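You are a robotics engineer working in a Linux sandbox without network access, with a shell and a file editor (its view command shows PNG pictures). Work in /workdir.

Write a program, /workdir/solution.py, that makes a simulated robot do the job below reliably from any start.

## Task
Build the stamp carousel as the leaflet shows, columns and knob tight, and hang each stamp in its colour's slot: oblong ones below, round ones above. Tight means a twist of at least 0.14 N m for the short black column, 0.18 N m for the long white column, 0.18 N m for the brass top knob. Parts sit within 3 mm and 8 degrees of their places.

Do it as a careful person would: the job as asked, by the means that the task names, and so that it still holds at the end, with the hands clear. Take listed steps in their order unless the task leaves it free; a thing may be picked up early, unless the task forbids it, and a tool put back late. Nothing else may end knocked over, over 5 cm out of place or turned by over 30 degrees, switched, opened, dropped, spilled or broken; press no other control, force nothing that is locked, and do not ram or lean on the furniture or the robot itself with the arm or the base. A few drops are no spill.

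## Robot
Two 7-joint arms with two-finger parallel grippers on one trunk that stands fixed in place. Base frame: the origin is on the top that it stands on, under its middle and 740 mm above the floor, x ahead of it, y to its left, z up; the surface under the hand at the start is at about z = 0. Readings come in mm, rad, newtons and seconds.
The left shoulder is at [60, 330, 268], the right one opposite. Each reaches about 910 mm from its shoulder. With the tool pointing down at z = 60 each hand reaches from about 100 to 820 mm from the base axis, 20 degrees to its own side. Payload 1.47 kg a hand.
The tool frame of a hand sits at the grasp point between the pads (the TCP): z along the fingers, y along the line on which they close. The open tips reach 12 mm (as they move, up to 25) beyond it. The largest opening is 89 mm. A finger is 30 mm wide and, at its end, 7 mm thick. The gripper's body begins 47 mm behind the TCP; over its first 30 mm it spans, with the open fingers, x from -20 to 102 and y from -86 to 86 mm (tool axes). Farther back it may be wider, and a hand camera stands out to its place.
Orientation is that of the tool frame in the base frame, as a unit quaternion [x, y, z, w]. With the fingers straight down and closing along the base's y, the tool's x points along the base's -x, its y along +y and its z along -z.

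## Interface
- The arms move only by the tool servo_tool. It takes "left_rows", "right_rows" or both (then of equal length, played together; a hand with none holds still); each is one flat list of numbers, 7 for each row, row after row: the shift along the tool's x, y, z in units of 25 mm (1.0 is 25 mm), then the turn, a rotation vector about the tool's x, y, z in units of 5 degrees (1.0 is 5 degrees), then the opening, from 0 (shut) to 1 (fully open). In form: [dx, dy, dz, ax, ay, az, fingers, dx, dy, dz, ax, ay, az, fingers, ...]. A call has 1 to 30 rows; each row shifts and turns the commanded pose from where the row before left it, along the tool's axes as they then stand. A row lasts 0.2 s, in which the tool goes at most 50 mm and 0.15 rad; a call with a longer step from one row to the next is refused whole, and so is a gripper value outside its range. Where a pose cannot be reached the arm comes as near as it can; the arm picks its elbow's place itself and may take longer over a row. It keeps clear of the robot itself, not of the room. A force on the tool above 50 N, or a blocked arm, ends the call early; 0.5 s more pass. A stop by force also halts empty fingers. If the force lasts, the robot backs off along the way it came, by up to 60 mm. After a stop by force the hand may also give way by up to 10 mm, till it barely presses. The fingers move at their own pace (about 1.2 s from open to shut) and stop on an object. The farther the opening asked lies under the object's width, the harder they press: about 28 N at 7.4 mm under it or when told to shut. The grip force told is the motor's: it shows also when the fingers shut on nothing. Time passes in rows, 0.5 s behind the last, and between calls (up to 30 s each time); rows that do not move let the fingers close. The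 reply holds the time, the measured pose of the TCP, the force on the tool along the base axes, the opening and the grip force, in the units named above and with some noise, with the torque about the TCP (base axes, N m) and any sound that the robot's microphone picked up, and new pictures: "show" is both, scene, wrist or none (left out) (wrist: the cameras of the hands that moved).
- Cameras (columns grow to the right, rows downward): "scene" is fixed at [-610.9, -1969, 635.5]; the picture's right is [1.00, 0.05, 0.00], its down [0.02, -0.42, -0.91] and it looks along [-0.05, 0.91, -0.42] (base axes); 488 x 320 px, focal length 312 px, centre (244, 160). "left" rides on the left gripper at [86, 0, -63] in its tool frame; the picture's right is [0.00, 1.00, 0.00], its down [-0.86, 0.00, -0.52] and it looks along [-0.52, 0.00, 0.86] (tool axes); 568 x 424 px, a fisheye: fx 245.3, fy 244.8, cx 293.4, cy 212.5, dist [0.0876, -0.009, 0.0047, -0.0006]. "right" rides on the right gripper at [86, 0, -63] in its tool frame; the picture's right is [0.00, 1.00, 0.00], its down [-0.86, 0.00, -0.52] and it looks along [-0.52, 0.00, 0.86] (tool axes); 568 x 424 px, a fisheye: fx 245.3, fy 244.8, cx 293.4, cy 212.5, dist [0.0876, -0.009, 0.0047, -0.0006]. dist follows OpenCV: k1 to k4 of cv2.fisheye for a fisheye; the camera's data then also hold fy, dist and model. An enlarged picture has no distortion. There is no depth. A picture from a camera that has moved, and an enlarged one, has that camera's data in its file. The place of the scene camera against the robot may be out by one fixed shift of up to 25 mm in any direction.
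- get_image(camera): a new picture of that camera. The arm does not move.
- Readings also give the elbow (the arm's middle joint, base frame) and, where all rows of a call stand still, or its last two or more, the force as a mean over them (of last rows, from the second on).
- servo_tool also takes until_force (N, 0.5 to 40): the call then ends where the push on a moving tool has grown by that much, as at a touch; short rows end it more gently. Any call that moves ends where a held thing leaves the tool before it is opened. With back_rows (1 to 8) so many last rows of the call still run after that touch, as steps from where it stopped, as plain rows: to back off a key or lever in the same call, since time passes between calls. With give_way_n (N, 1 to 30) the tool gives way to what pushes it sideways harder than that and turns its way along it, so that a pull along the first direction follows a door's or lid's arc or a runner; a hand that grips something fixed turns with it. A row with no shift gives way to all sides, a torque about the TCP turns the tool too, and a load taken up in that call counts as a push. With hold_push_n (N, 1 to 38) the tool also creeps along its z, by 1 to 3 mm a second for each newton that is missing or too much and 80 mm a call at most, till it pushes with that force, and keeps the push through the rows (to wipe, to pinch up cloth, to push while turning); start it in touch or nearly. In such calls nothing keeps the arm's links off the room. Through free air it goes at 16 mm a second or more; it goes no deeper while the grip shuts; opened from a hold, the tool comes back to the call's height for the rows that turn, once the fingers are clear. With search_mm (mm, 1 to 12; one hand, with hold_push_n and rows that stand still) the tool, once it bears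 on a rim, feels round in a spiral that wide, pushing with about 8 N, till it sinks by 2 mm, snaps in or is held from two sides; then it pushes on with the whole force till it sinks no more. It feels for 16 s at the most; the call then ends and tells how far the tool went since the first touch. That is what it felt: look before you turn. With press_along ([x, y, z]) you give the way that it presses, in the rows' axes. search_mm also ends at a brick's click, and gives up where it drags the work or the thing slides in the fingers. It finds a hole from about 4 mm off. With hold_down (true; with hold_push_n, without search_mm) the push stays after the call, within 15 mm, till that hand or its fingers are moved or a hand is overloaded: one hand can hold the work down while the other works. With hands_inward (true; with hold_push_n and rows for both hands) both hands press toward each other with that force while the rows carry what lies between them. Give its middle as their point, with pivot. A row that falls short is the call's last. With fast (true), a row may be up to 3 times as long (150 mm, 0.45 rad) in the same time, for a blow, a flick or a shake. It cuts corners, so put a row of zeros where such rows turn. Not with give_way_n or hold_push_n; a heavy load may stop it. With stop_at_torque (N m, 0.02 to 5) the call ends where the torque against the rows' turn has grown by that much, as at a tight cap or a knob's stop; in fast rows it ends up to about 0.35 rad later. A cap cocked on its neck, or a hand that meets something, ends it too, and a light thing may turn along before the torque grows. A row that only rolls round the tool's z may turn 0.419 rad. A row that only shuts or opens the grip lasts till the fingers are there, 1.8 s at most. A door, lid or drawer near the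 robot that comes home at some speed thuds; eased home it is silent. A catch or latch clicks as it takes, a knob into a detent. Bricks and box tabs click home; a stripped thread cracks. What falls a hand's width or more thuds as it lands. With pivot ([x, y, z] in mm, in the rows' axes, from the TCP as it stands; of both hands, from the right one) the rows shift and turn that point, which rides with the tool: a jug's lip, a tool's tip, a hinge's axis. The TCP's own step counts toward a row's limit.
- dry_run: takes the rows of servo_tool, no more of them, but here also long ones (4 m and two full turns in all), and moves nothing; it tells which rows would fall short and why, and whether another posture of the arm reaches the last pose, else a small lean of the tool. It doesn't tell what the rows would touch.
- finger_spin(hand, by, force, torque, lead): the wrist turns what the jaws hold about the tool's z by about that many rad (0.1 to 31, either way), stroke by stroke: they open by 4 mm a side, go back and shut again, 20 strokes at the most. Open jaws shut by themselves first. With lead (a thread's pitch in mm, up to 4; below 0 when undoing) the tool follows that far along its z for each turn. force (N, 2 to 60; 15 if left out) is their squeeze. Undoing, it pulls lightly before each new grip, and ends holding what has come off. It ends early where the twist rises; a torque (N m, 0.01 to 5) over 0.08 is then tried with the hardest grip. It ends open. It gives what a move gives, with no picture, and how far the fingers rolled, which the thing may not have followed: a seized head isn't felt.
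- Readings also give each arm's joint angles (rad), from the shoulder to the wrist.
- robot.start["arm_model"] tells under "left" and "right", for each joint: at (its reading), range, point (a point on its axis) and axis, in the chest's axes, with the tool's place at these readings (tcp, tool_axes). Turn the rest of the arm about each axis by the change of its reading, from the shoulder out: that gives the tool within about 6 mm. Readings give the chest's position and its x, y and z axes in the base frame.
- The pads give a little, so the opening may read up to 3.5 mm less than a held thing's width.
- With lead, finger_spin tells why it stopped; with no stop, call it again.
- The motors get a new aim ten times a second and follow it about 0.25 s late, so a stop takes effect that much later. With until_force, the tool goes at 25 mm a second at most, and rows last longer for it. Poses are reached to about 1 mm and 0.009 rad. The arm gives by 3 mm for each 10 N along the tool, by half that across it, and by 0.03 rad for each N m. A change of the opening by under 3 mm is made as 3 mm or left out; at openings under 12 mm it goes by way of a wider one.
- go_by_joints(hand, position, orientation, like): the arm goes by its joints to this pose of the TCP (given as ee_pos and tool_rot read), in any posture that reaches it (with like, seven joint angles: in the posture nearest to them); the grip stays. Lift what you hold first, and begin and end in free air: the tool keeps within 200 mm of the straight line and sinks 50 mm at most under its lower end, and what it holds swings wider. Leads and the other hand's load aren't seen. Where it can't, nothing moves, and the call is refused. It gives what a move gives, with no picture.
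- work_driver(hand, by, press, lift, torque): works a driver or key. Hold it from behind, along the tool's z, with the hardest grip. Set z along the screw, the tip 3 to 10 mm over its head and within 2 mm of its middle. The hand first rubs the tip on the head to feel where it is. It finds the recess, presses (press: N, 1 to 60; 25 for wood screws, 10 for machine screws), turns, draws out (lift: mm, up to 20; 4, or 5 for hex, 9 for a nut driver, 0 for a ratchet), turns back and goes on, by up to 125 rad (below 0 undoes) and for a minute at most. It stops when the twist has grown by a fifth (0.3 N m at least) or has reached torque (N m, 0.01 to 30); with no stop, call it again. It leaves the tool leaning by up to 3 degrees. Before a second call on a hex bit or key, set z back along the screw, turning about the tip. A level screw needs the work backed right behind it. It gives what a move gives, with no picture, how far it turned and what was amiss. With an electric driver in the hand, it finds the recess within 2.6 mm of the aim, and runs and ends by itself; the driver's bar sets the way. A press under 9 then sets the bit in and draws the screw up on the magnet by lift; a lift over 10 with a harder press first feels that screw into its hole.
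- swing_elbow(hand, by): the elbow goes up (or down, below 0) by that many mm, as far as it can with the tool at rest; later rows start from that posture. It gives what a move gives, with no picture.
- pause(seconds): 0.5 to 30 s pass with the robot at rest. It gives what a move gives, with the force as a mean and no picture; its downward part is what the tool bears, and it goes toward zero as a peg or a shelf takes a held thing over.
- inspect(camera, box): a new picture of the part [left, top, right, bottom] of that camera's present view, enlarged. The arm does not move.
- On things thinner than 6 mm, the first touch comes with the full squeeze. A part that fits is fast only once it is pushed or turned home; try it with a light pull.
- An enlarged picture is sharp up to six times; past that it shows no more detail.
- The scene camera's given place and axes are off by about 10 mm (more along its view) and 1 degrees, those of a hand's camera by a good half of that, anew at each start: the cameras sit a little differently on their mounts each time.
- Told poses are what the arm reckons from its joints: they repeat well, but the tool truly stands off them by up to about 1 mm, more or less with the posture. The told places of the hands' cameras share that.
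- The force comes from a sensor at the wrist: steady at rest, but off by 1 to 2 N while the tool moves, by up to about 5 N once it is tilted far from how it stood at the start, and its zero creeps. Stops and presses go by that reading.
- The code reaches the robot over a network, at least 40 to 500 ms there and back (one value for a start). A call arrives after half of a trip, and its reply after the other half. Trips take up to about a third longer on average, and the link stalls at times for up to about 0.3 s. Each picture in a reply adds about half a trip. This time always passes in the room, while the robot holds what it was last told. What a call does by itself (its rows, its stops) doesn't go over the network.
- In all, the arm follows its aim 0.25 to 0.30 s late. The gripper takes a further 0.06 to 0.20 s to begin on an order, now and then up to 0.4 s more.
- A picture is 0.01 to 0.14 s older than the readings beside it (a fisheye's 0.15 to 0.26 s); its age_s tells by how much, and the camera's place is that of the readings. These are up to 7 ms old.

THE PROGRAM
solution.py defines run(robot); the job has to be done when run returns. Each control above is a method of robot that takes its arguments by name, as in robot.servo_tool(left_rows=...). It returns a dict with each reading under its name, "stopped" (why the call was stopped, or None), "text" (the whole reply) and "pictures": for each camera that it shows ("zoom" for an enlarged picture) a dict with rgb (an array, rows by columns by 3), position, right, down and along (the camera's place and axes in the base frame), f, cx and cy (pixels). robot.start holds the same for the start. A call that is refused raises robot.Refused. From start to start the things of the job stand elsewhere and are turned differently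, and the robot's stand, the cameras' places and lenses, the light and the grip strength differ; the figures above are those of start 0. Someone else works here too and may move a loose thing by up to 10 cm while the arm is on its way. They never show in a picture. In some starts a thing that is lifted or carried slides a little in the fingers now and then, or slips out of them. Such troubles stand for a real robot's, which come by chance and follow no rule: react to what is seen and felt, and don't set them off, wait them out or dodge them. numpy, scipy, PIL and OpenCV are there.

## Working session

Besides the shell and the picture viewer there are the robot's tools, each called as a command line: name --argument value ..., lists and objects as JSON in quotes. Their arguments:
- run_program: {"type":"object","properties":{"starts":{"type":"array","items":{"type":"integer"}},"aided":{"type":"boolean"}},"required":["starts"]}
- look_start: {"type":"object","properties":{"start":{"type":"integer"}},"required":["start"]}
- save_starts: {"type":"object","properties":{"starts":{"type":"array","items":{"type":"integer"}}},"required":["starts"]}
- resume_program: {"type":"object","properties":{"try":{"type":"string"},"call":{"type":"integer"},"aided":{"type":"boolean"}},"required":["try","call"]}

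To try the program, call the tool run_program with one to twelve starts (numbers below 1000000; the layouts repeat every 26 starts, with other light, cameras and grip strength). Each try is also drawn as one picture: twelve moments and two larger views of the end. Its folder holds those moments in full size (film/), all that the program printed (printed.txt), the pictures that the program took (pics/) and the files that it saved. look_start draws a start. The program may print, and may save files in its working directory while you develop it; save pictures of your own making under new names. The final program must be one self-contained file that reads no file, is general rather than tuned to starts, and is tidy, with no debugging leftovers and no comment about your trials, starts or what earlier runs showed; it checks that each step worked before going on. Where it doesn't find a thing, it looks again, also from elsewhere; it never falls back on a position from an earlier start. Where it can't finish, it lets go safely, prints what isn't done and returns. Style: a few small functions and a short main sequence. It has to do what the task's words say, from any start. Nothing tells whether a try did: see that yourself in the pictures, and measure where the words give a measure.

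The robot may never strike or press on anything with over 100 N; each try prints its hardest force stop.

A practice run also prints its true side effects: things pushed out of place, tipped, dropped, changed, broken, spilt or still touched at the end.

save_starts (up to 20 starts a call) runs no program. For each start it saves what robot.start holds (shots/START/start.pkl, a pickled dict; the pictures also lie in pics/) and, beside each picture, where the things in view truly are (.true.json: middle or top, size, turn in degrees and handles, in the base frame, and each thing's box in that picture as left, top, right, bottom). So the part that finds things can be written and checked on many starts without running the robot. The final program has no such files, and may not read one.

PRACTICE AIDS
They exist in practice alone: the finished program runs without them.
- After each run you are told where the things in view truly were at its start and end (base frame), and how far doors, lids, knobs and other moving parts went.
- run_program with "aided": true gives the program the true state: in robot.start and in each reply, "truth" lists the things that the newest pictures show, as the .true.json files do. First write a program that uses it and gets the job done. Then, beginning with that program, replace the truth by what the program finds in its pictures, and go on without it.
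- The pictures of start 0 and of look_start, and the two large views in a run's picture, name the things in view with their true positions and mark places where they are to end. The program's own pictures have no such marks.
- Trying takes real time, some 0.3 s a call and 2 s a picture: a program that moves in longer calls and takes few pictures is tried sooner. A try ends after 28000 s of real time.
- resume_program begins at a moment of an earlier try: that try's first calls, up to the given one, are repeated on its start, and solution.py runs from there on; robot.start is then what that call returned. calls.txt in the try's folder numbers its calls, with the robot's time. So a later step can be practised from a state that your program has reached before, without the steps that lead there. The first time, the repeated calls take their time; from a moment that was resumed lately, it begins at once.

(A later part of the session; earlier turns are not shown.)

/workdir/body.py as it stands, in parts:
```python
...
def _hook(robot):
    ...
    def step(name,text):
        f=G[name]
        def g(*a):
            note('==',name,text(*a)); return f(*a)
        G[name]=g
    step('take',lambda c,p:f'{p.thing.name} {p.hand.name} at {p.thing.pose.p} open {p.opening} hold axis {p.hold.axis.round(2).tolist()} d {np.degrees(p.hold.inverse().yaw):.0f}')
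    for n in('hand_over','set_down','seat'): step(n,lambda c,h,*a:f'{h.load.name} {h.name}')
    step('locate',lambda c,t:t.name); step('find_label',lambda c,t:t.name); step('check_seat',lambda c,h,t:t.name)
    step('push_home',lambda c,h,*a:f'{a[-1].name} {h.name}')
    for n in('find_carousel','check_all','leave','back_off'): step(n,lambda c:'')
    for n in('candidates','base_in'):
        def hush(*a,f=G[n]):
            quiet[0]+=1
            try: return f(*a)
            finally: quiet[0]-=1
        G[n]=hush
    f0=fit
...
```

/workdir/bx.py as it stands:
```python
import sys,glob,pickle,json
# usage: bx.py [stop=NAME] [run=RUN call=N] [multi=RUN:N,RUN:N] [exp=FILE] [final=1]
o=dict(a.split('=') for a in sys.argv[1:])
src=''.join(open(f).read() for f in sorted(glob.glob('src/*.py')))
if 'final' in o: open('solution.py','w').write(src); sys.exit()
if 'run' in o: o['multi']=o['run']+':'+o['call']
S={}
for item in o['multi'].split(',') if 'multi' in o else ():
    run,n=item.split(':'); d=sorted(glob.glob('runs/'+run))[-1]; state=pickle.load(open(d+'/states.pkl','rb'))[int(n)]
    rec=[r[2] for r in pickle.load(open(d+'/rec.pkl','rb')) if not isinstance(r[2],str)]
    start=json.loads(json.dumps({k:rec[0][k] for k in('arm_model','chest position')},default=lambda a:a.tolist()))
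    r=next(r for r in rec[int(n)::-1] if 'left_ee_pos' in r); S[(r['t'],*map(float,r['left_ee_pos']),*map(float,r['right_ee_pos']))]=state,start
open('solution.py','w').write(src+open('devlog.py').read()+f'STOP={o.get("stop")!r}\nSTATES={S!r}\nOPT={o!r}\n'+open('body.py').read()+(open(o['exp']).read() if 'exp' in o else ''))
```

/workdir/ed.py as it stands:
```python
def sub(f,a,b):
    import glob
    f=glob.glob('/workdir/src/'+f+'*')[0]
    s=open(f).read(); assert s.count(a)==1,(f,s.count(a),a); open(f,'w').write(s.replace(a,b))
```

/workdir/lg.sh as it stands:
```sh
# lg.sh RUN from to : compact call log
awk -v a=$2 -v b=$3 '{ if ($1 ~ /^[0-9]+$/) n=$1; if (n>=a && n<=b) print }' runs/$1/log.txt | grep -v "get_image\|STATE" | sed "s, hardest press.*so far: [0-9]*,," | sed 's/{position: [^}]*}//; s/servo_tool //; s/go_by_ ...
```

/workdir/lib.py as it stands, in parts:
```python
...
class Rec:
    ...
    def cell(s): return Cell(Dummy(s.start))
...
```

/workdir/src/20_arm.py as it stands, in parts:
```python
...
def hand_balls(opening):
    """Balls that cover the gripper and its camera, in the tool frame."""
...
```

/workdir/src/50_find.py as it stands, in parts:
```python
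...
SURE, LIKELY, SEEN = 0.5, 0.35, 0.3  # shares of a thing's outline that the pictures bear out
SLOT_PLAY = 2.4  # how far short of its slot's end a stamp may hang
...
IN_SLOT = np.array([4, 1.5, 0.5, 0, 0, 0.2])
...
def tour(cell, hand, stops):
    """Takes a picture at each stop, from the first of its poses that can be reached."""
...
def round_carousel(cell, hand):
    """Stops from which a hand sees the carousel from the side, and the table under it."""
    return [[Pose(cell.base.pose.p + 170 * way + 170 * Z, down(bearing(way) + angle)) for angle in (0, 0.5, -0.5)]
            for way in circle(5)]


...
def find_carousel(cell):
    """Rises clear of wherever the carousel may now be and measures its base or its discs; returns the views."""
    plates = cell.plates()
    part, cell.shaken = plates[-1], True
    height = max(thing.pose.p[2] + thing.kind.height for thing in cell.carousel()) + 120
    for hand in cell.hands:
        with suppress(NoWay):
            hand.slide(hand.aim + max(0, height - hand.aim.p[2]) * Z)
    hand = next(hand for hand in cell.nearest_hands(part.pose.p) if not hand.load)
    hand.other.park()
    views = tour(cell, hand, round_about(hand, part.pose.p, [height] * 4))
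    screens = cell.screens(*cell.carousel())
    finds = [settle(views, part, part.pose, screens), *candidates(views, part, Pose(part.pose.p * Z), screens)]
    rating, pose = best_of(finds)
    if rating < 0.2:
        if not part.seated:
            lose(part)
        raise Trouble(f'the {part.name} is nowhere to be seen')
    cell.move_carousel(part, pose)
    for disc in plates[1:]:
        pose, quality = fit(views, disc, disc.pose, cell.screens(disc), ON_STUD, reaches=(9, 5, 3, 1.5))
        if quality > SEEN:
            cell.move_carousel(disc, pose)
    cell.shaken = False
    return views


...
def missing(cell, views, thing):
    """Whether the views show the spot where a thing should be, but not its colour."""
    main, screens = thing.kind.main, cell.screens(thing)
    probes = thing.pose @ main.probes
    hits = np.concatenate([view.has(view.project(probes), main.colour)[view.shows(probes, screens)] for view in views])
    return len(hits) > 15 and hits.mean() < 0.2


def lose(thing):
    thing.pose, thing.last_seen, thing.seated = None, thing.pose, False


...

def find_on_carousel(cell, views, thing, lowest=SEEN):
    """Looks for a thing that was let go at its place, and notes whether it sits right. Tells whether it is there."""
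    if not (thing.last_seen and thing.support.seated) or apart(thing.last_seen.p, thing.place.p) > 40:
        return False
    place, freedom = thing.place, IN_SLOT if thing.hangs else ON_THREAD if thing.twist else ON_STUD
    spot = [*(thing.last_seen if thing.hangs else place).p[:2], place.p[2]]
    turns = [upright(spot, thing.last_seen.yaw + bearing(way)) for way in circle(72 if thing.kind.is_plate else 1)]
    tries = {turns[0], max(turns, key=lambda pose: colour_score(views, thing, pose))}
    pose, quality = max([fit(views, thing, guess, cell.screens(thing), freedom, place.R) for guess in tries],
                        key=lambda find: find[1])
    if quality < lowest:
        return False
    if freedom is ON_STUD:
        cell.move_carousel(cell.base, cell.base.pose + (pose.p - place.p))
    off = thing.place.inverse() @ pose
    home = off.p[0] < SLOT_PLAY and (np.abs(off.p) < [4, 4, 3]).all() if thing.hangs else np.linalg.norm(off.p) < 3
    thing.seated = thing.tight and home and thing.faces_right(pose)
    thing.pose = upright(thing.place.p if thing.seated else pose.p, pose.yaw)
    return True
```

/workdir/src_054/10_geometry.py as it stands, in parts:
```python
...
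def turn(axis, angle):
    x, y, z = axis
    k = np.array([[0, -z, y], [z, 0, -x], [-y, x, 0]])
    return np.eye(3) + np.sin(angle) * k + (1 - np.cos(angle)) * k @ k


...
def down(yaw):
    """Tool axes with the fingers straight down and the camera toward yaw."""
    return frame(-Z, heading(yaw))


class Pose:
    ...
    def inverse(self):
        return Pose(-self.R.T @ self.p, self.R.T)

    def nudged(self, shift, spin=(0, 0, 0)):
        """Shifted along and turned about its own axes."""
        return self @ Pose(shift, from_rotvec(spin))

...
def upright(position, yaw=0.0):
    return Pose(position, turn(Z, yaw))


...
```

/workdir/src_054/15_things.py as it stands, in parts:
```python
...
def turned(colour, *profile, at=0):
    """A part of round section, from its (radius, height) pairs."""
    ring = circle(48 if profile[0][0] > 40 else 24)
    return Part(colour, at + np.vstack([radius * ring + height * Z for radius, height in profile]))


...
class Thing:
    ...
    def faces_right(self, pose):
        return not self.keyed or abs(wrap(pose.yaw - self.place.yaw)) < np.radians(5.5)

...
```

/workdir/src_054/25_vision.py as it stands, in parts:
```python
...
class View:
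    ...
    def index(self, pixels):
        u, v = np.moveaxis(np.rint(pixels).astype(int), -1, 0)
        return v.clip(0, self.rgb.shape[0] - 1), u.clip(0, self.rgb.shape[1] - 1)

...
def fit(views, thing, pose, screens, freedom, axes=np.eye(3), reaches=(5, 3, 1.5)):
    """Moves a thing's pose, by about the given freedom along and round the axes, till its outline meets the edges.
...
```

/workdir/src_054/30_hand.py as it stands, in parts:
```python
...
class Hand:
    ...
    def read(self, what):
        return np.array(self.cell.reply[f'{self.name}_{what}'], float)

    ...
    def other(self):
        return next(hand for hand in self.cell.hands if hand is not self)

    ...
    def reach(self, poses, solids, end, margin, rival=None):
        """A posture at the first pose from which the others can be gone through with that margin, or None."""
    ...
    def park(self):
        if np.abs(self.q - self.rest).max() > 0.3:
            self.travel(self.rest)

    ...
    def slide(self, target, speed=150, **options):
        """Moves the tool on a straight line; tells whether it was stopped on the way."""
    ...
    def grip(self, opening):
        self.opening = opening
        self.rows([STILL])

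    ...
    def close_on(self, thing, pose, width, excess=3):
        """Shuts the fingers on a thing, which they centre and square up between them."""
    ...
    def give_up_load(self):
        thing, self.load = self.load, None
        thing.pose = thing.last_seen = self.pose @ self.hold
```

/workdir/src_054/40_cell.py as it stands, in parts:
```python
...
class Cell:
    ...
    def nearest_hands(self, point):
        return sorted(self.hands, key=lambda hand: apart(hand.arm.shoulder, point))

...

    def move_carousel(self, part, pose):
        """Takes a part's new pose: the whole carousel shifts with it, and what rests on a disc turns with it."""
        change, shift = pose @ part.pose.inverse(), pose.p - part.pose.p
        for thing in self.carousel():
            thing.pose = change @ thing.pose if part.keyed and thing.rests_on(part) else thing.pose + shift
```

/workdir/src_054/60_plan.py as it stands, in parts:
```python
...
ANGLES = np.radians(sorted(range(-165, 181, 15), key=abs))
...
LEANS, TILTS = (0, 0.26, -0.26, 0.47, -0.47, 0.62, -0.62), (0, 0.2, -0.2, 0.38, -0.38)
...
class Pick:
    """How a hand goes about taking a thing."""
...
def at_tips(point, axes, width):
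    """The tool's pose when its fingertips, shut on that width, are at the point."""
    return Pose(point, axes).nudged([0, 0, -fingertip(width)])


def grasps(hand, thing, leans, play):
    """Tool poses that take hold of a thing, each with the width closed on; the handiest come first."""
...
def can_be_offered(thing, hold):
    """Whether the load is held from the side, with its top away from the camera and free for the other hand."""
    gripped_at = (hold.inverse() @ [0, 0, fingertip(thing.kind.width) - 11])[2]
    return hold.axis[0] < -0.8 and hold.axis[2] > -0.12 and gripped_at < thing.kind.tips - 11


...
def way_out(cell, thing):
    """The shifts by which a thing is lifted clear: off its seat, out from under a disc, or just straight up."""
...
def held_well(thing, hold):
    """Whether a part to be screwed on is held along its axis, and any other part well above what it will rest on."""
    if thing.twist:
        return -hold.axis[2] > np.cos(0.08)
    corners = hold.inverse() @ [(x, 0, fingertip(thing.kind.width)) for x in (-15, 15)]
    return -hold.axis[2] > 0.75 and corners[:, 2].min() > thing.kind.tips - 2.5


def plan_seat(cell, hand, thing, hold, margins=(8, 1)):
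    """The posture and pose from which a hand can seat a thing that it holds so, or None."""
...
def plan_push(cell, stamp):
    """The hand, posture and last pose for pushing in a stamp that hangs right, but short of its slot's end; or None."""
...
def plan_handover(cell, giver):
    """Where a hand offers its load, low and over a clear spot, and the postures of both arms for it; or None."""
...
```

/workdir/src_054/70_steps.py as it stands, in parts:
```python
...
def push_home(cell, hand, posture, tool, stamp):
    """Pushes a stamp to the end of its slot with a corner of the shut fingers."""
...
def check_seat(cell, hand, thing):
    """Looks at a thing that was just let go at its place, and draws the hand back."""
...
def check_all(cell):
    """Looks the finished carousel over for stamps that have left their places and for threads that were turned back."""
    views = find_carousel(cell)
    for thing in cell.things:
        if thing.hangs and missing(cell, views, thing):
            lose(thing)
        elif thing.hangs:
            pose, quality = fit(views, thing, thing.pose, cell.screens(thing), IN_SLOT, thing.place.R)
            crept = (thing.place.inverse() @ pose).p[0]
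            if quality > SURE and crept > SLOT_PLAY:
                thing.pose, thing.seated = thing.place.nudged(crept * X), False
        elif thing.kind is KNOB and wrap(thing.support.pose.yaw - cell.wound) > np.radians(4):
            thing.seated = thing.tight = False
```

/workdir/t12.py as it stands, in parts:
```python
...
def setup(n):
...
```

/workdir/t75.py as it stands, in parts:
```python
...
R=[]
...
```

```bash
cd /workdir; cat > /tmp/e2.py <<'EOF'
from ed import sub
sub('40','''    def move_carousel(self, part, pose):
        """Takes a part's new pose: the whole carousel shifts with it, and what rests on a disc turns with it."""
        change, shift = pose @ part.pose.inverse(), pose.p - part.pose.p
''','''    def move_carousel(self, part, pose, whole=True):
        """Takes a part's new pose: what rests on a disc follows that disc, and the rest may shift along."""
        change, shift = pose @ part.pose.inverse(), (pose.p - part.pose.p) * whole
''')
sub('50','''            cell.move_carousel(disc, pose)
    cell.shaken = False''','''            cell.move_carousel(disc, pose, whole=False)
    cell.shaken = False''')
sub('70','''    views = find_carousel(cell)
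    for thing in cell.things:
        if thing.hangs and missing(cell, views, thing):
            lose(thing)
        elif thing.hangs:
            pose, quality = fit(views, thing, thing.pose, cell.screens(thing), IN_SLOT, thing.place.R)
            crept = (thing.place.inverse() @ pose).p[0]
            if quality > SURE and crept > SLOT_PLAY:
                thing.pose, thing.seated = thing.place.nudged(crept * X), False
        elif''','''    views = find_carousel(cell)
    for hand in cell.hands:
        hand.other.park()
        views += tour(cell, hand, round_carousel(cell, hand))
    for thing in cell.things:
        if thing.hangs:
            check_stamp(cell, views, thing)
        elif''')
sub('50','''def find_on_carousel(''','''def check_stamp(cell, views, stamp):
    """Notes if a stamp that was hung has since dropped out, crept along its slot or been turned."""
    if missing(cell, views, stamp):
        return lose(stamp)
    place, screens = stamp.place, cell.screens(stamp)
    pose, quality = max([fit(views, stamp, place.nudged([0, 0, 0], yaw * Z), screens, IN_SLOT, place.R)
                         for yaw in ((0, 0.25, -0.25, 0.6, -0.6, 1, -1) if stamp.keyed else (0,))], key=lambda find: find[1])
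    off = place.inverse() @ pose
    if quality > SURE and (off.p[0] > SLOT_PLAY or stamp.keyed and abs(off.yaw) > np.radians(6.5)):
        stamp.pose, stamp.seated = place.nudged(off.p[0] * X, off.yaw * Z), False


def find_on_carousel(''')
EOF
PYTHONPATH=. python3 /tmp/e2.py; for s in 262 263 266 271 278 279; do echo -n "$s: "; grep "STATE" runs/054_start$s/log.txt | tail -1; done; grep -n "check_all" -B8 runs/054_start271/log.txt | grep "STATE\|=="; python3 bx.py multi=054_start263:847
```

```text
262: # STATE 678
263: # STATE 847
266: # STATE 827
271: # STATE 743
278: # STATE 662
279: # STATE 642
836-# == check_seat black round stamp
840:# == check_all 
875-# STATE 722
876-# == locate blue oblong stamp
883:# == check_all 
915-# STATE 743
916-# == locate blue oblong stamp
923:# == check_all 
```

resume_program --try "054_start263" --call 847

```text
start 263: the program ran to its end; ended at 1989 s after 167 calls; force stops 0; side effects: none; picture: runs/055_start263/film.png
truly, at the start (base frame, mm): large slotted disc middle [280.0, 373.0, 8.0], turned 74.0 degrees; red oblong stamp middle [361.0, -93.0, 33.0], turned -75.0 degrees; orange oblong stamp middle [268.0, -167.0, 33.0], turned 162.0 degrees; yellow oblong stamp middle [319.0, -413.0, 33.0], turned 85.0 degrees; green oblong stamp middle [340.0, -312.0, 33.0], turned 104.0 degrees; teal oblong stamp middle [493.0, 58.0, 33.0], turned 85.0 degrees; blue oblong stamp middle [442.0, 8.0, 33.0], turned -5.0 degrees; purple oblong stamp middle [112.0, -54.0, 33.0], turned 121.0 degrees; black oblong stamp middle [363.0, -209.0, 33.0], turned -56.0 degrees; small slotted disc middle [482.0, 594.0, 8.0], turned -73.0 degrees; red round stamp middle [458.0, -341.0, 33.0], turned -102.0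 degrees; white round stamp middle [504.0, -135.0, 33.0], turned -171.0 degrees; green round stamp middle [294.0, -102.0, 33.0], turned -175.0 degrees; yellow round stamp middle [295.0, -21.0, 33.0], turned -68.0 degrees; blue round stamp middle [163.0, 152.0, 33.0], turned -87.0 degrees; black round stamp middle [118.0, 84.0, 33.0], turned 179.0 degrees
truly, at the end (base frame, mm): large slotted disc middle [318.0, 112.0, 94.0], turned -90.0 degrees; red oblong stamp middle [317.0, 38.0, 79.0], turned -1.0 degrees; orange oblong stamp middle [370.0, 59.0, 79.0], turned 102.0 degrees; yellow oblong stamp middle [392.0, 112.0, 79.0], turned 89.0 degrees; green oblong stamp middle [371.0, 165.0, 79.0], turned 133.0 degrees; teal oblong stamp middle [318.0, 186.0, 79.0], turned 178.0 degrees; blue oblong stamp middle [265.0, 164.0, 79.0], turned -137.0 degrees; purple oblong stamp middle [244.0, 113.0, 79.0], turned -92.0 degrees; black oblong stamp middle [265.0, 61.0, 79.0], turned -47.0 degrees; small slotted disc middle [318.0, 111.0, 184.0], turned -94.0 degrees; red round stamp middle [315.0, 62.0, 169.0], turned -67.0 degrees; white round stamp middle [359.0, 84.0, 169.0], turned -118.0 degrees; green round stamp middle [363.0, 133.0, 169.0], turned 177.0 degrees; blue round stamp middle [277.0, 138.0, 169.0], turned -120.0 degrees; black round stamp middle [273.0, 90.0, 169.0], turned 140.0 degrees; short black column middle [318.0, 112.0, 67.0], turned 138.0 degrees
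truly, parts that move: first tall cupboard door turns from 0 (shut) to 90 (open) degrees: 0 at the start, 0 to 0 on the way, 0 at the end
[66] Trying again: the fingers touched something on their way to the orange oblong stamp.
[73] Trying again: the fingers touched something on their way to the orange oblong stamp.
[80] Trying again: the fingers touched something on their way to the orange oblong stamp.
[87] Trying again: the fingers touched something on their way to the orange oblong stamp.
[94] Trying again: the fingers touched something on their way to the orange oblong stamp.
[101] Trying again: the fingers touched something on their way to the orange oblong stamp.
[108] Trying again: the fingers touched something on their way to the orange oblong stamp.
[115] Trying again: the fingers touched something on their way to the orange oblong stamp.
[122] Trying again: the fingers touched something on their way to the orange oblong stamp.
[129] Trying again: the fingers touched something on their way to the orange oblong stamp.
[136] Trying again: the fingers touched something on their way to the orange oblong stamp.
[143] Trying again: the fingers touched something on their way to the orange oblong stamp.
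[150] Trying again: the fingers touched something on their way to the orange oblong stamp.
[157] Trying again: the fingers touched something on their way to the orange oblong stamp.
[164] Trying again: the fingers touched something on their way to the orange oblong stamp.
[167] Not done: orange oblong stamp, blue oblong stamp
```

```bash
cd /workdir; grep -n "fit check_stamp\|fit <list\|== \|!!" runs/055_start263/log.txt | awk '{$1=""; print}' | cut -c1-150 | awk '!/fit /{print; next} {k=$3" "$4; q=substr($6,2)+0; if(!(k in b)||q>b[k]){b[k]=q; l[k]=$0}} END{for(k in l) print l[k]}' | awk '!s[$0]++' | head -40; sh lg.sh 055_start263 50 75
```

```text
 == seat black round stamp left
 == check_seat black round stamp
 == check_all
 == find_carousel
 == take orange oblong stamp left at [368.7 60.1 46. ] open 34 hold axis [-0.58, 0.0, -0.81] d -30
 !! Trying again: the fingers touched something on their way to the orange oblong stamp.
 == back_off
 == take orange oblong stamp left at [369.6 58.5 46. ] open 34 hold axis [-0.58, 0.0, -0.81] d -30
 == take orange oblong stamp left at [369.7 58.5 46. ] open 34 hold axis [-0.58, 0.0, -0.81] d -30
 == take orange oblong stamp left at [369.9 58.6 46. ] open 34 hold axis [-0.58, 0.0, -0.81] d -30
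 == take orange oblong stamp left at [369.4 58.8 46. ] open 34 hold axis [-0.58, 0.0, -0.81] d -30
 == take orange oblong stamp left at [369.6 58.8 46. ] open 34 hold axis [-0.58, 0.0, -0.81] d -30
 == take orange oblong stamp left at [369.4 58.7 46. ] open 34 hold axis [-0.58, 0.0, -0.81] d -30
 == take orange oblong stamp left at [369.9 59. 46. ] open 34 hold axis [-0.58, 0.0, -0.81] d -30
 == take orange oblong stamp left at [369.5 58.9 46. ] open 34 hold axis [-0.58, 0.0, -0.81] d -30
 == take orange oblong stamp left at [369.4 59. 46. ] open 34 hold axis [-0.58, 0.0, -0.81] d -30
 == take orange oblong stamp left at [369.7 58.7 46. ] open 34 hold axis [-0.58, 0.0, -0.81] d -30
 == take orange oblong stamp left at [369.5 59.1 46. ] open 34 hold axis [-0.58, 0.0, -0.81] d -30
 == take orange oblong stamp left at [369.2 59. 46. ] open 34 hold axis [-0.58, 0.0, -0.81] d -30
 == leave
 !! Not done: orange oblong stamp, blue oblong stamp
 fit check_stamp red oblong stamp q0.68 d[ 1.1 -1. -0.9] w[ 0. 0. 13.4] at[314.8 38.6 45.1]
 fit check_stamp red round stamp q0.85 d[ 1. -1.1 -0.4] w[0. 0. 0.] at[312.2 62.6 135.6]
 fit check_stamp yellow oblong stamp q0.63 d[ 0.8 -0.1 0. ] w[ 0. 0. 12.1] at[390.3 112.7 46. ]
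 fit check_stamp white round stamp q0.56 d[ 0.4 0.1 -0.4] w[0. 0. 0.] at[357.3 84.8 135.6]
 fit check_stamp black oblong stamp q0.72 d[ 0.9 -0.8 -0.7] w[ 0. 0. -1.4] at[262.7 61.4 45.3]
 fit check_stamp purple oblong stamp q0.77 d[ 0.5 -0.5 -0.2] w[ 0. 0. -0.] at[242.1 114. 45.8]
 fit check_stamp green round stamp q0.81 d[ 1.1 0.1 -0.4] w[0. 0. 0.] at[361. 133.8 135.6]
 fit check_stamp blue oblong stamp q0.98 d[ 0.3 0.7 -0. ] w[0. 0. 0.] at[263.6 165.1 46. ]
 fit check_stamp teal oblong stamp q0.66 d[-0.2 0.5 -0.8] w[ 0. 0. -0.9] at[315.8 186.5 45.2]
 fit check_stamp black round stamp q0.80 d[ 1.3 -1.2 -0.3] w[0. 0. 0.] at[271.4 90.9 135.7]
 fit check_stamp yellow round stamp q0.84 d[ 1.2 -0.8 -0.2] w[0. 0. 0.] at[320.7 161.4 135.8]
 fit check_stamp green oblong stamp q0.73 d[ 0.8 -0.7 -1.1] w[ 0. 0. -1.8] at[369.2 165. 44.9]
 fit check_stamp blue round stamp q0.71 d[ 0.8 1. -0.3] w[0. 0. 0.] at[275.1 138.4 135.7]
 fit check_stamp orange oblong stamp q0.65 d[ 1.3 -1.1 -0.7] w[ 0. 0. -1.2] at[367.9 59.3 45.3]
51 1834.8 go R  p[235.9,72.2,379.0] F[-0.9,0.2,1.0] w30.9 dq0.07 j[1.09,-0.12,0.06,1.74,0.0,1.52,-1.36]
52 1837.1 go R  p[183.1,12.2,169.7] F[-0.7,0.1,0.8] w30.9 dq0.03 j[1.2,-0.28,0.02,2.51,0.0,0.92,-2.55]
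55 1842.2 go R  p[280.5,-5.3,331.7] F[-0.8,0.4,0.8] w30.9 dq0.03 j[0.93,-0.3,0.03,2.05,0.01,1.39,-0.3]
56 1845.6 go R  p[373.0,-49.4,170.1] F[-0.8,0.5,0.7] w30.9 dq0.09 j[0.65,-0.09,0.08,2.31,0.01,0.92,1.98]
# fit check_stamp red oblong stamp q0.67 d[ 1.1 -1.  -0.9] w[ 0.   0.  -0.6] at[314.7  38.6  45.1]
# fit check_stamp red oblong stamp q0.67 d[ 1.1 -1.  -0.9] w[  0.    0.  -14.7] at[314.8  38.6  45.1]
# fit check_stamp red oblong stamp q0.68 d[ 1.1 -1.  -0.9] w[ 0.   0.  13.4] at[314.8  38.6  45.1]
# fit check_stamp red oblong stamp q0.55 d[ 1.2 -1.  -1. ] w[ 0.   0.  -1.7] at[314.8  38.5  45. ]
# fit check_stamp red oblong stamp q0.65 d[ 1.2 -1.  -0.8] w[ 0.   0.  16.4] at[314.8  38.5  45.2]
# fit check_stamp red oblong stamp q0.55 d[ 1.3 -1.1 -0.8] w[ 0.   0.  -2.2] at[314.6  38.4  45.2]
# fit check_stamp red oblong stamp q0.46 d[ 1.3 -1.1 -0.9] w[0.  0.  9.7] at[314.6  38.4  45.1]
# fit check_stamp orange oblong stamp q0.42 d[ 1.2 -0.9 -0.2] w[ 0.   0.  -3.4] at[368.1  59.5  45.8]
# fit check_stamp orange oblong stamp q0.53 d[ 1.5 -0.9 -0.3] w[0.  0.  9.8] at[368.3  59.4  45.7]
# fit check_stamp orange oblong stamp q0.40 d[ 1.2 -1.  -0.2] w[0. 0. 2.] at[368.   59.4  45.8]
# fit check_stamp orange oblong stamp q0.55 d[ 1.5 -1.  -0.5] w[0.  0.  7.7] at[368.2  59.3  45.5]
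# fit check_stamp orange oblong stamp q0.41 d[ 1.4 -0.7 -0.1] w[ 0.   0.  -0.9] at[368.3  59.5  45.9]
# fit check_stamp orange oblong stamp q0.65 d[ 1.3 -1.1 -0.7] w[ 0.   0.  -1.2] at[367.9  59.3  45.3]
# fit check_stamp orange oblong stamp q0.39 d[ 1.4 -0.9 -0.3] w[ 0.   0.  -2.1] at[368.1  59.3  45.7]
# fit check_stamp yellow oblong stamp q0.61 d[ 0.9 -0.  -0. ] w[ 0.  0. -0.] at[390.5 112.9  46. ]
# fit check_stamp yellow oblong stamp q0.43 d[ 1.4 -0.  -0.4] w[0. 0. 0.] at[391.  112.9  45.6]
# fit check_stamp yellow oblong stamp q0.63 d[ 0.8 -0.1  0. ] w[ 0.   0.  12.1] at[390.3 112.7  46. ]
# fit check_stamp yellow oblong stamp q0.49 d[-0.2 -0.8  0.3] w[0. 0. 0.] at[389.4 112.1  46.3]
# fit check_stamp yellow oblong stamp q0.43 d[ 0.6 -0.1  0.1] w[0. 0. 0.] at[390.2 112.8  46.1]
# fit check_stamp yellow oblong stamp q0.31 d[ 1.  -0.1 -0. ] w[ 0.  0. -0.] at[390.5 112.8  46. ]
# fit check_stamp yellow oblong stamp q0.26 d[ 0.9 -0.  -0. ] w[0. 0. 0.] at[390.4 112.9  46. ]
# fit check_stamp green oblong stamp q0.73 d[ 0.8 -0.7 -1.1] w[ 0.   0.  -1.8] at[369.2 165.   44.9]
# fit check_stamp green oblong stamp q0.72 d[ 0.8 -0.6 -1.1] w[  0.    0.  -15.9] at[369.3 165.1  44.9]
# fit check_stamp green oblong stamp q0.72 d[ 0.8 -0.7 -1. ] w[ 0.   0.  12.3] at[369.3 165.   45. ]
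# fit check_stamp green oblong stamp q0.53 d[ 0.7 -0.5 -0.9] w[ 0.   0.  -0.7] at[369.1 165.   45.1]
# fit check_stamp green oblong stamp q0.53 d[ 0.9 -0.9 -0.7] w[ 0.   0.  15.7] at[369.5 164.9  45.3]
# fit check_stamp green oblong stamp q0.45 d[ 0.8 -0.9 -0.9] w[0.  0.  6.6] at[369.5 164.9  45.1]
# fit check_stamp green oblong stamp q0.47 d[ 0.8 -0.8 -0.7] w[0.  0.  9.8] at[369.4 165.   45.3]
# fit check_stamp teal oblong stamp q0.66 d[-0.2  0.5 -0.8] w[ 0.   0.  -0.9] at[315.8 186.5  45.2]
# fit check_stamp teal oblong stamp q0.65 d[-0.2  0.5 -0.8] w[  0.    0.  -15.2] at[315.8 186.5  45.2]
# fit check_stamp teal oblong stamp q0.65 d[-0.1  0.5 -0.8] w[ 0.   0.  13.1] at[315.8 186.5  45.2]
# fit check_stamp teal oblong stamp q0.51 d[-0.2  0.3 -0.7] w[ 0.  0. -8.] at[316.1 186.4  45.3]
# fit check_stamp teal oblong stamp q0.54 d[-0.3  0.5 -0.6] w[ 0.   0.  -0.5] at[315.8 186.4  45.4]
# fit check_stamp teal oblong stamp q0.42 d[-0.3  0.5 -0.6] w[  0.   0. -11.] at[315.9 186.4  45.4]
# fit check_stamp teal oblong stamp q0.49 d[-0.3  0.4 -0.6] w[0.  0.  5.4] at[316.  186.4  45.4]
# fit check_stamp blue oblong stamp q0.98 d[ 0.3  0.7 -0. ] w[0. 0. 0.] at[263.6 165.1  46. ]
# fit check_stamp blue oblong stamp q0.98 d[ 0.3  0.7 -0. ] w[0. 0. 0.] at[263.6 165.1  46. ]
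# fit check_stamp blue oblong stamp q0.91 d[ 0.3  0.7 -0. ] w[0. 0. 0.] at[263.6 165.1  46. ]
# fit check_stamp blue oblong stamp q0.37 d[ 0.3  0.7 -0. ] w[ 0.  0. -0.] at[263.6 165.1  46. ]
# fit check_stamp blue oblong stamp q0.35 d[ 0.2  0.7 -0. ] w[0. 0. 0.] at[263.7 165.   46. ]
# fit check_stamp blue oblong stamp q0.30 d[ 0.2  0.7 -0. ] w[ 0.  0. -0.] at[263.7 165.   46. ]
# fit check_stamp blue oblong stamp q0.28 d[ 0.2  0.7 -0. ] w[ 0.  0. -0.] at[263.7 165.   46. ]
# fit check_stamp purple oblong stamp q0.77 d[ 0.5 -0.5 -0.2] w[ 0.  0. -0.] at[242.1 114.   45.8]
# fit check_stamp purple oblong stamp q0.65 d[ 0.4 -0.7  0. ] w[0. 0. 0.] at[242.2 114.1  46. ]
# fit check_stamp purple oblong stamp q0.67 d[ 0.3 -0.5 -0.1] w[ 0.  0. -0.] at[242.3 114.   45.9]
# fit check_stamp purple oblong stamp q0.60 d[ 0.2 -0.6  0. ] w[ 0.  0. -0.] at[242.4 114.   46. ]
# fit check_stamp purple oblong stamp q0.58 d[ 0.4 -0.7 -0. ] w[0. 0. 0.] at[242.1 114.2  46. ]
# fit check_stamp purple oblong stamp q0.51 d[ 0.5 -0.7 -0.1] w[ 0.  0. -0.] at[242.1 114.1  45.9]
# fit check_stamp purple oblong stamp q0.43 d[ 0.3 -0.7 -0. ] w[0. 0. 0.] at[242.2 114.2  46. ]
# fit check_stamp black oblong stamp q0.72 d[ 0.9 -0.8 -0.7] w[ 0.   0.  -1.4] at[262.7  61.4  45.3]
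# fit check_stamp black oblong stamp q0.72 d[ 0.9 -0.8 -0.7] w[  0.    0.  -15.6] at[262.7  61.4  45.3]
# fit check_stamp black oblong stamp q0.72 d[ 0.9 -0.8 -0.7] w[ 0.   0.  12.6] at[262.7  61.3  45.3]
# fit check_stamp black oblong stamp q0.53 d[ 0.7 -0.6 -0.6] w[ 0.   0.  -8.5] at[262.9  61.3  45.4]
# fit check_stamp black oblong stamp q0.59 d[ 0.4 -0.4 -0.1] w[ 0.  0. 10.] at[263.3  61.4  45.9]
# fit check_stamp black oblong stamp q0.47 d[ 0.6 -0.7 -0.6] w[ 0.   0.  -8.8] at[263.   61.4  45.4]
# fit check_stamp black oblong stamp q0.54 d[ 0.9 -0.7 -0.8] w[ 0.   0.  11.7] at[262.7  61.2  45.2]
# fit check_stamp red round stamp q0.85 d[ 1.  -1.1 -0.4] w[0. 0. 0.] at[312.2  62.6 135.6]
# fit check_stamp white round stamp q0.56 d[ 0.4  0.1 -0.4] w[0. 0. 0.] at[357.3  84.8 135.6]
# fit check_stamp green round stamp q0.81 d[ 1.1  0.1 -0.4] w[0. 0. 0.] at[361.  133.8 135.6]
# fit check_stamp yellow round stamp q0.84 d[ 1.2 -0.8 -0.2] w[0. 0. 0.] at[320.7 161.4 135.8]
# fit check_stamp blue round stamp q0.71 d[ 0.8  1.  -0.3] w[0. 0. 0.] at[275.1 138.4 135.7]
# fit check_stamp black round stamp q0.80 d[ 1.3 -1.2 -0.3] w[0. 0. 0.] at[271.4  90.9 135.7]
# == take orange oblong stamp left at [368.7  60.1  46. ] open 34 hold axis [-0.58, 0.0, -0.81] d -30
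59 1858.1 go R  p[262.7,-370.1,380.0] F[-0.9,0.3,0.7] w30.9 dq0.01 j[-0.2,-0.89,0.0,2.29,0.0,1.74,-0.0]
60 1859.5 L {n:1,o:34} p[228.9,444.7,378.9] F[1.0,-0.3,0.2] w33.6
61 1862.1 go L  p[403.8,310.4,320.0] F[1.5,-0.2,-0.3] w33.6 dq0.01 j[-0.0,-0.2,0.0,1.96,0.08,1.68,0.12]
62 1864.7 go L  p[405.9,48.2,144.4] F[2.2,-0.4,-0.6] w33.6 dq0.02 j[0.58,0.5,0.02,1.61,0.14,1.62,0.23]
# fit check_target orange oblong stamp q0.78 d[ 0.9 -1.6  0. ] w[0.  0.  3.6] at[369.6  58.5  46. ]
65 1867.9 L {n:1,d:[1.0,-1.2,-0.7],o:34,w:[-2.0,-0.0,-3.0]} p[406.6,47.8,143.3] F[2.2,0.1,-0.7] w33.6
66 1870.3 L {uf:3,n:2,d:[0.0,-0.0,41.0],o:34} p[388.3,52.9,118.6] F[1.7,0.1,-0.3] w33.6 TOUCH2
# !! Trying again:the fingers touched something on their way to the orange oblong stamp.
# == back_off 
67 1871.4 L {n:2,d:[-0.0,0.0,-40.0],o:34} p[411.5,47.0,150.2] F[1.9,-0.4,-1.2] w33.6
# == take orange oblong stamp left at [369.6  58.5  46. ] open 34 hold axis [-0.58, 0.0, -0.81] d -30
68 1872.5 L {n:1,o:34} p[411.7,46.8,150.5] F[2.1,-0.2,-1.0] w33.6
69 1873.5 go L  p[406.3,48.0,143.8] F[2.0,-0.3,-1.3] w33.6 dq0.02 j[0.56,0.49,0.02,1.63,0.17,1.61,0.27]
# fit check_target orange oblong stamp q0.80 d[0.1 0.  0. ] w[ 0.   0.  -0.2] at[369.7  58.5  46. ]
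72 1876.0 L {n:1,d:[0.1,0.1,-0.1],o:34} p[406.5,48.2,143.6] F[1.8,-0.1,-1.2] w33.6
73 1878.3 L {uf:3,n:2,d:[0.0,0.0,41.0],o:34} p[388.5,53.0,118.7] F[1.8,-0.2,0.1] w33.6 TOUCH2
# !! Trying again:the fingers touched something on their way to the orange oblong stamp.
# == back_off 
74 1879.4 L {n:2,d:[0.0,0.0,-40.0],o:34} p[411.2,47.3,150.3] F[2.0,0.0,-1.3] w33.6
# == take orange oblong stamp left at [369.7  58.5  46. ] open 34 hold axis [-0.58, 0.0, -0.81] d -30
75 1880.5 L {n:1,o:34} p[411.7,47.1,150.9] F[1.7,-0.4,-1.0] w33.6
```

```bash
cd /workdir; cat > t95.py <<'EOF'
from t12 import *
def finish(c):
    for t in c.things[1:]: t.pose=t.place; t.seated=t.tight=True
for n in map(int,sys.argv[1:]):
    m,c=setup(n); finish(c); o=[]
    for t in c.things:
        if not (t.hangs and t.keyed): continue
        solids=c.solids(t,t.support); res=[]
        for lift in (0,14):
          ok=set()
          for hand in c.hands:
            for lean,az in product((.26,.47,.62,.8,-.47,-.62,-.8),range(-60,61,15)):
                aside=14*np.sin(lean); point=t.pose@[0,0,44+(15-abs(aside))*abs(np.sin(lean))]
                tool=at_tips(point,down(t.pose.yaw+np.radians(az)+(np.pi if lean<0 else 0))@turn(Y,lean),22).nudged(aside*X)
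                if hand.reach([tool.nudged([0,0,-40]),tool,tool+lift*Z],solids,hand_balls(32),2) is not None: ok.add((lean,az))
          res.append(' '.join('%.1f:%d..%d'%(l,min(a for k,a in ok if k==l),max(a for k,a in ok if k==l)) for l in sorted({k for k,_ in ok})))
        print(n,t.name[:6],'|',res[0],'| lifted',res[1])
EOF
timeout 500 python3 t95.py 3 6
```

```text
3 red ob |  | lifted 
3 orange |  | lifted 
3 yellow |  | lifted 
3 green  |  | lifted 
3 teal o |  | lifted 
3 blue o |  | lifted 
3 purple |  | lifted 
3 black  |  | lifted 
6 red ob |  | lifted 
6 orange |  | lifted 
6 yellow |  | lifted 
6 green  |  | lifted 
6 teal o |  | lifted 
6 blue o |  | lifted 
6 purple |  | lifted 
6 black  |  | lifted 
```

```bash
cd /workdir; sed -i 's/np.pi if lean<0 else 0/np.pi if lean>0 else 0/' t95.py; timeout 550 python3 t95.py 3 6
```

```text
3 red ob | -0.8:-60..60 -0.6:-45..45 -0.5:-30..30 0.6:-45..45 0.8:-60..60 | lifted -0.8:-45..15 -0.6:-30..15 -0.5:-30..15 0.6:-30..15 0.8:-45..15
3 orange | -0.8:-45..45 -0.6:-45..30 -0.5:-30..15 0.6:-45..30 0.8:-45..45 | lifted -0.8:-45..15 -0.6:-45..0 -0.5:-30..0 0.6:-45..0 0.8:-45..15
3 yellow | -0.8:-45..45 -0.6:-30..45 -0.5:-15..30 0.6:-30..45 0.8:-45..45 | lifted -0.8:30..45 -0.6:0..30 -0.5:-15..30 0.6:0..30 0.8:30..45
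3 green  | -0.8:-45..60 -0.6:-30..45 -0.5:-30..30 0.6:-30..45 0.8:-45..60 | lifted -0.8:-15..45 -0.6:-15..45 -0.5:-15..30 0.6:-15..45 0.8:-15..45
3 teal o | -0.8:-60..15 -0.6:-45..45 -0.5:-30..30 0.6:-45..45 0.8:-60..15 | lifted -0.8:-45..15 -0.6:-30..15 -0.5:-30..15 0.6:-30..15 0.8:-45..15
3 blue o | -0.8:-45..-45 -0.6:-45..-30 -0.5:-30..-30 0.6:-45..-30 0.8:-45..-45 | lifted -0.8:-45..-45 -0.6:-45..-30 -0.5:-30..-30 0.6:-45..-30 0.8:-45..-45
3 purple | -0.8:0..45 -0.6:-15..45 -0.5:-15..30 0.6:-15..45 0.8:0..45 | lifted -0.8:0..45 -0.6:0..30 -0.5:-15..30 0.6:0..30 0.8:0..45
3 black  | -0.8:-45..60 -0.6:-30..45 -0.5:-30..30 0.6:-30..45 0.8:-45..60 | lifted -0.8:-15..45 -0.6:-15..45 -0.5:-15..30 0.6:-15..45 0.8:-15..45
6 red ob | -0.8:-60..60 -0.6:-45..45 -0.5:-30..30 0.6:-45..45 0.8:-60..60 | lifted -0.8:-45..15 -0.6:-30..15 -0.5:-30..15 0.6:-30..15 0.8:-45..15
6 orange | -0.8:-45..45 -0.6:-45..30 -0.5:-30..15 0.6:-45..30 0.8:-45..45 | lifted -0.8:-45..15 -0.6:-45..0 -0.5:-30..0 0.6:-45..0 0.8:-45..15
6 yellow | -0.8:-45..45 -0.6:-30..45 -0.5:-15..30 0.6:-30..45 0.8:-45..45 | lifted -0.8:30..45 -0.6:0..30 -0.5:-15..30 0.6:0..30 0.8:30..45
6 green  | -0.8:-45..60 -0.6:-30..45 -0.5:-30..30 0.6:-30..45 0.8:-45..60 | lifted -0.8:-15..45 -0.6:-15..45 -0.5:-15..30 0.6:-15..45 0.8:-15..45
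6 teal o | -0.8:-60..60 -0.6:-45..45 -0.5:-30..30 0.6:-45..45 0.8:-60..60 | lifted -0.8:-45..15 -0.6:-30..15 -0.5:-30..15 0.6:-30..15 0.8:-45..15
6 blue o | -0.8:-45..45 -0.6:-45..30 -0.5:-30..15 0.6:-45..30 0.8:-45..45 | lifted -0.8:-45..-45 -0.6:-45..0 -0.5:-30..0 0.6:-45..0 0.8:-45..-45
6 purple | -0.8:-45..45 -0.6:-30..45 -0.5:-15..30 0.6:-30..45 0.8:-45..45 | lifted -0.8:30..45 -0.6:0..30 -0.5:-15..30 0.6:0..30 0.8:30..45
6 black  | -0.8:-30..60 -0.6:-30..45 -0.5:-30..30 0.6:-30..45 0.8:-30..60 | lifted -0.8:-15..45 -0.6:-15..45 -0.5:-15..30 0.6:-15..45 0.8:-15..45
```

```bash
cd /workdir; cat > /tmp/e3.py <<'EOF'
from ed import sub
import re,glob
def cut(f,a,b,new):
    f=glob.glob('/workdir/src/'+f+'*')[0]; s=open(f).read(); i=s.index(a); j=s.index(b,i); open(f,'w').write(s[:i]+new+s[j:])
cut('60','def plan_push(','def plan_handover(','''def plan_set_right(cell, stamp):
    """For a stamp that hangs askew or short of its slot's end: how to take its head, and the poses through which it is
    then led toward its place; or None."""
    place, off, solids = stamp.place, stamp.place.inverse() @ stamp.pose, cell.solids(stamp, stamp.support)
    if not stamp.hangs or (np.abs(off.p) > [12, 3, 2]).any():
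        return None
    spins = off.yaw * np.array([1, 0.5, 0.25]) if stamp.keyed else [0]
    for spin, margin, hand in product(spins, (6, 2), cell.nearest_hands(place.p)):
        path = [place.nudged((1 - share) * off.p, (off.yaw - share * spin) * Z) for share in (0.25, 0.5, 0.75, 1)]
        for tool, width in grasps(hand, stamp, LEANS, 5):
            pick = Pick(hand, stamp, tool, width, 5)
            way = [pick.tool(1), tool, *(pose @ pick.hold.inverse() for pose in path)]
            pick.posture = hand.reach(way, solids, hand_balls(pick.opening), margin)
            if pick.posture is not None:
                return pick, path
    return None


''')
sub('60','''RUN_UP = 30  # from how far out a stamp is pushed
''','')
sub('60','product((1, 0)[:1 + thing.hangs], leans, ANGLES)','product((1, 0) if thing.hangs and not thing.mounted else (1,), leans, ANGLES)')
sub('60','''    case = pick.hand, pick.thing, margin, *np.rint(20 * hold.R[:, 0 if pick.thing.keyed else 2:]).flat
    if case not in cell.verdicts:
        cell.verdicts[case] = plan_seat(cell, pick.hand, pick.thing, hold, [margin])
    return cell.verdicts[case] or can_be_offered(pick.thing, hold)''','''    case = pick.hand, thing, margin, held_well(thing, hold), *np.rint(20 * hold.R[:, 0 if thing.keyed else 2:]).flat
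    if case not in cell.verdicts:
        cell.verdicts[case] = plan_seat(cell, pick.hand, thing, hold, [margin])
    return cell.verdicts[case] or can_be_offered(thing, hold)''')
sub('60','''    hold = pick.hold
    case''','''    thing, hold = pick.thing, pick.hold
    case''')
cut('70','def push_home(','def check_seat(','''def set_right(cell, pick, path):
    """Takes a hanging stamp by its head, turns it true and slides it to the end of its slot."""
    hand, stamp, out = pick.hand, pick.thing, pick.thing.place.R[:, 0]
    approach(cell, pick)
    hand.close_on(stamp, stamp.pose, pick.width)
    if not any(hand.slide(pose @ hand.hold.inverse() + 1.5 * Z, speed=10, until_force=4) for pose in path):
        hand.slide(hand.aim - 3 * out, speed=6, until_force=2.5)
    hand.slide(hand.pose + 0.7 * out - 1.5 * Z)
    hand.give_up_load()
    hand.grip(pick.opening)
    check_seat(cell, hand, stamp)


''')
sub('70','''def take(cell, pick):
    """Takes hold of a thing and, unless it is on its thread, lifts it clear."""
''','''def approach(cell, pick):
    """Brings the open fingers round a thing, checking from above and from close by that it is where it was."""
''')
sub('70','''    mounted, way = thing.mounted, way_out(cell, thing)
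''','''

def take(cell, pick):
    """Takes hold of a thing and, unless it is on its thread, lifts it clear."""
    hand, thing = pick.hand, pick.thing
    approach(cell, pick)
    mounted, way = thing.mounted, way_out(cell, thing)
''')
sub('80','''(plan := plan_push(cell, thing)):
        push_home(cell, *plan, thing)''','''(plan := plan_set_right(cell, thing)):
        set_right(cell, *plan)''')
cut('50','def check_stamp(','def find_on_carousel(','''def check_stamp(cell, views, stamp):
    """Notes if a stamp that was hung has since dropped out, crept along its slot or been turned."""
    if missing(cell, views, stamp):
        return lose(stamp)
    place, screens = stamp.place, cell.screens(stamp)
    finds = [fit(views, stamp, upright(place.p, place.yaw + yaw), screens, IN_SLOT, place.R)
             for yaw in ((0, 0.3, -0.3, 0.65, -0.65, 1, -1, 1.4, -1.4) if stamp.keyed else (0,))]
    pose, quality = max(finds, key=lambda find: find[1] + 0.1 * stamp.faces_right(find[0]))
    off = place.inverse() @ pose
    if quality > SURE and (off.p[0] > SLOT_PLAY or stamp.keyed and abs(off.yaw) > np.radians(6.5)):
        stamp.pose, stamp.seated = place.nudged(off.p[0] * X, off.yaw * Z), False


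''')
EOF
PYTHONPATH=. python3 /tmp/e3.py; sed -i "s/step('push_home',lambda c,h,\*a:f'{a\[-1\].name} {h.name}')/step('set_right',lambda c,p,*a:f'{p.thing.name} {p.hand.name} hold axis {p.hold.axis.round(2).tolist()} d {np.degrees(p.hold.inverse().yaw):.0f}')/" body.py; grep -n set_right body.py; python3 bx.py multi=054_start263:847
```

```text
24:    step('set_right',lambda c,p,*a:f'{p.thing.name} {p.hand.name} hold axis {p.hold.axis.round(2).tolist()} d {np.degrees(p.hold.inverse().yaw):.0f}')
```

resume_program --try "054_start263" --call 847

```text
start 263: the program ran to its end; ended at 1972 s after 131 calls; force stops 0; side effects: none; picture: runs/056_start263/film.png
truly, at the start (base frame, mm): large slotted disc middle [280.0, 373.0, 8.0], turned 74.0 degrees; red oblong stamp middle [361.0, -93.0, 33.0], turned -75.0 degrees; orange oblong stamp middle [268.0, -167.0, 33.0], turned 162.0 degrees; yellow oblong stamp middle [319.0, -413.0, 33.0], turned 85.0 degrees; green oblong stamp middle [340.0, -312.0, 33.0], turned 104.0 degrees; teal oblong stamp middle [493.0, 58.0, 33.0], turned 85.0 degrees; blue oblong stamp middle [442.0, 8.0, 33.0], turned -5.0 degrees; purple oblong stamp middle [112.0, -54.0, 33.0], turned 121.0 degrees; black oblong stamp middle [363.0, -209.0, 33.0], turned -56.0 degrees; small slotted disc middle [482.0, 594.0, 8.0], turned -73.0 degrees; red round stamp middle [458.0, -341.0, 33.0], turned -102.0 degrees; white round stamp middle [504.0, -135.0, 33.0], turned -171.0 degrees; green round stamp middle [294.0, -102.0, 33.0], turned -175.0 degrees; yellow round stamp middle [295.0, -21.0, 33.0], turned -68.0 degrees; blue round stamp middle [163.0, 152.0, 33.0], turned -87.0 degrees; black round stamp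 middle [118.0, 84.0, 33.0], turned 179.0 degrees
truly, at the end (base frame, mm): large slotted disc middle [318.0, 112.0, 94.0], turned -90.0 degrees; red oblong stamp middle [317.0, 38.0, 79.0], turned -1.0 degrees; orange oblong stamp middle [370.0, 59.0, 79.0], turned 42.0 degrees; yellow oblong stamp middle [392.0, 112.0, 79.0], turned 89.0 degrees; green oblong stamp middle [371.0, 165.0, 79.0], turned 133.0 degrees; teal oblong stamp middle [318.0, 186.0, 79.0], turned 178.0 degrees; purple oblong stamp middle [244.0, 113.0, 79.0], turned -92.0 degrees; black oblong stamp middle [265.0, 61.0, 79.0], turned -47.0 degrees; small slotted disc middle [318.0, 111.0, 184.0], turned -94.0 degrees; red round stamp middle [315.0, 62.0, 169.0], turned -67.0 degrees; white round stamp middle [359.0, 84.0, 169.0], turned -118.0 degrees; green round stamp middle [363.0, 133.0, 169.0], turned 177.0 degrees; yellow round stamp middle [323.0, 161.0, 169.0], turned -19.0 degrees; blue round stamp middle [277.0, 138.0, 169.0], turned -120.0 degrees; black round stamp middle [273.0, 90.0, 169.0], turned 140.0 degrees; long white column middle [318.0, 112.0, 151.0], turned 129.0 degrees
truly, parts that move: first tall cupboard door turns from 0 (shut) to 90 (open) degrees: 0 at the start, 0 to 0 on the way, 0 at the end
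[131] The carousel is built and all stamps hang in their slots.
```

```bash
cd /workdir; sh lg.sh 056_start263 58 85 | grep -v "fit check_stamp" | cut -c1-160
```

```text
59 1841.2 go R  p[236.3,72.1,379.9] F[-0.7,0.2,1.2] w30.9 dq0.06 j[1.1,-0.12,0.06,1.74,-0.0,1.52,-1.36]
60 1843.5 go R  p[182.2,11.9,170.0] F[-0.9,0.1,0.8] w30.9 dq0.03 j[1.21,-0.28,0.02,2.51,0.01,0.92,-2.55]
63 1848.5 go R  p[279.9,-5.5,331.7] F[-0.8,0.0,0.8] w30.9 dq0.05 j[0.92,-0.3,0.04,2.05,0.02,1.39,-0.29]
64 1852.0 go R  p[372.7,-49.6,169.9] F[-1.1,0.4,0.9] w30.9 dq0.09 j[0.64,-0.09,0.09,2.32,0.01,0.92,1.98]
# == set_right orange oblong stamp left hold axis [-0.58, 0.0, -0.81] d -30
67 1866.4 go R  p[263.2,-370.8,379.1] F[-0.5,-0.1,0.8] w30.9 dq0.01 j[-0.21,-0.89,0.0,2.3,0.0,1.73,-0.0]
68 1867.3 L {n:1,o:32} p[228.2,444.6,379.3] F[0.9,-0.4,0.2] w30.9
69 1870.7 go L  p[393.7,52.9,145.7] F[1.8,-0.3,-0.7] w30.9 dq0.02 j[0.58,0.45,0.02,1.68,0.16,1.6,0.25]
# fit check_target orange oblong stamp q0.78 d[ 1.5 -1.4  0. ] w[0.  0.  2.3] at[370.   58.5  46. ]
72 1873.9 L {n:1,d:[1.5,-0.2,-1.1],o:32,w:[-1.0,-0.0,-2.0]} p[395.3,51.3,145.7] F[2.3,-0.2,-1.1] w30.9
73 1875.9 L {uf:3,n:2,d:[0.0,0.0,32.3],o:32} p[378.0,56.5,119.3] F[2.0,-0.2,-0.9] w30.9
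# fit check_target orange oblong stamp q0.69 d[-0.1  0.1  0. ] w[0.  0.  0.3] at[369.9  58.6  46. ]
76 1878.7 L {n:1,o:0} p[378.2,56.6,119.5] F[2.5,-0.5,-0.3] w21.6
77 1880.2 L {uf:4,n:3,d:[-2.5,1.6,-0.6],o:0,w:[10.0,0.0,14.0]} p[376.1,54.5,121.6] F[4.2,-2.5,-1.9] w21.6
78 1881.5 L {uf:4,n:3,d:[-0.3,2.1,0.2],o:0,w:[8.0,0.0,12.0]} p[374.7,52.7,121.5] F[4.4,-2.3,-2.0] w21.6
79 1882.8 L {uf:4,n:3,d:[-0.3,2.2,0.2],o:0,w:[8.0,-0.0,12.0]} p[373.1,51.4,121.3] F[3.3,-3.2,-1.4] w21.6
80 1884.1 L {uf:4,n:3,d:[-0.3,2.2,0.2],o:0,w:[8.0,0.0,12.0]} p[370.8,50.7,121.7] F[4.3,-4.4,-1.9] w21.6
81 1885.7 L {uf:2.5,n:3,d:[-2.1,1.5,1.5],o:0} p[370.5,51.5,121.5] F[1.1,-0.4,-1.1] w21.6 TOUCH3
82 1886.7 L {n:1,d:[1.4,-0.4,0.9],o:0} p[371.4,50.8,120.0] F[0.3,-0.5,1.4] w21.6
83 1888.0 L {n:1,o:32} p[371.6,50.7,119.1] F[0.8,-1.2,-0.5] w31.5
# == check_seat orange oblong stamp
```

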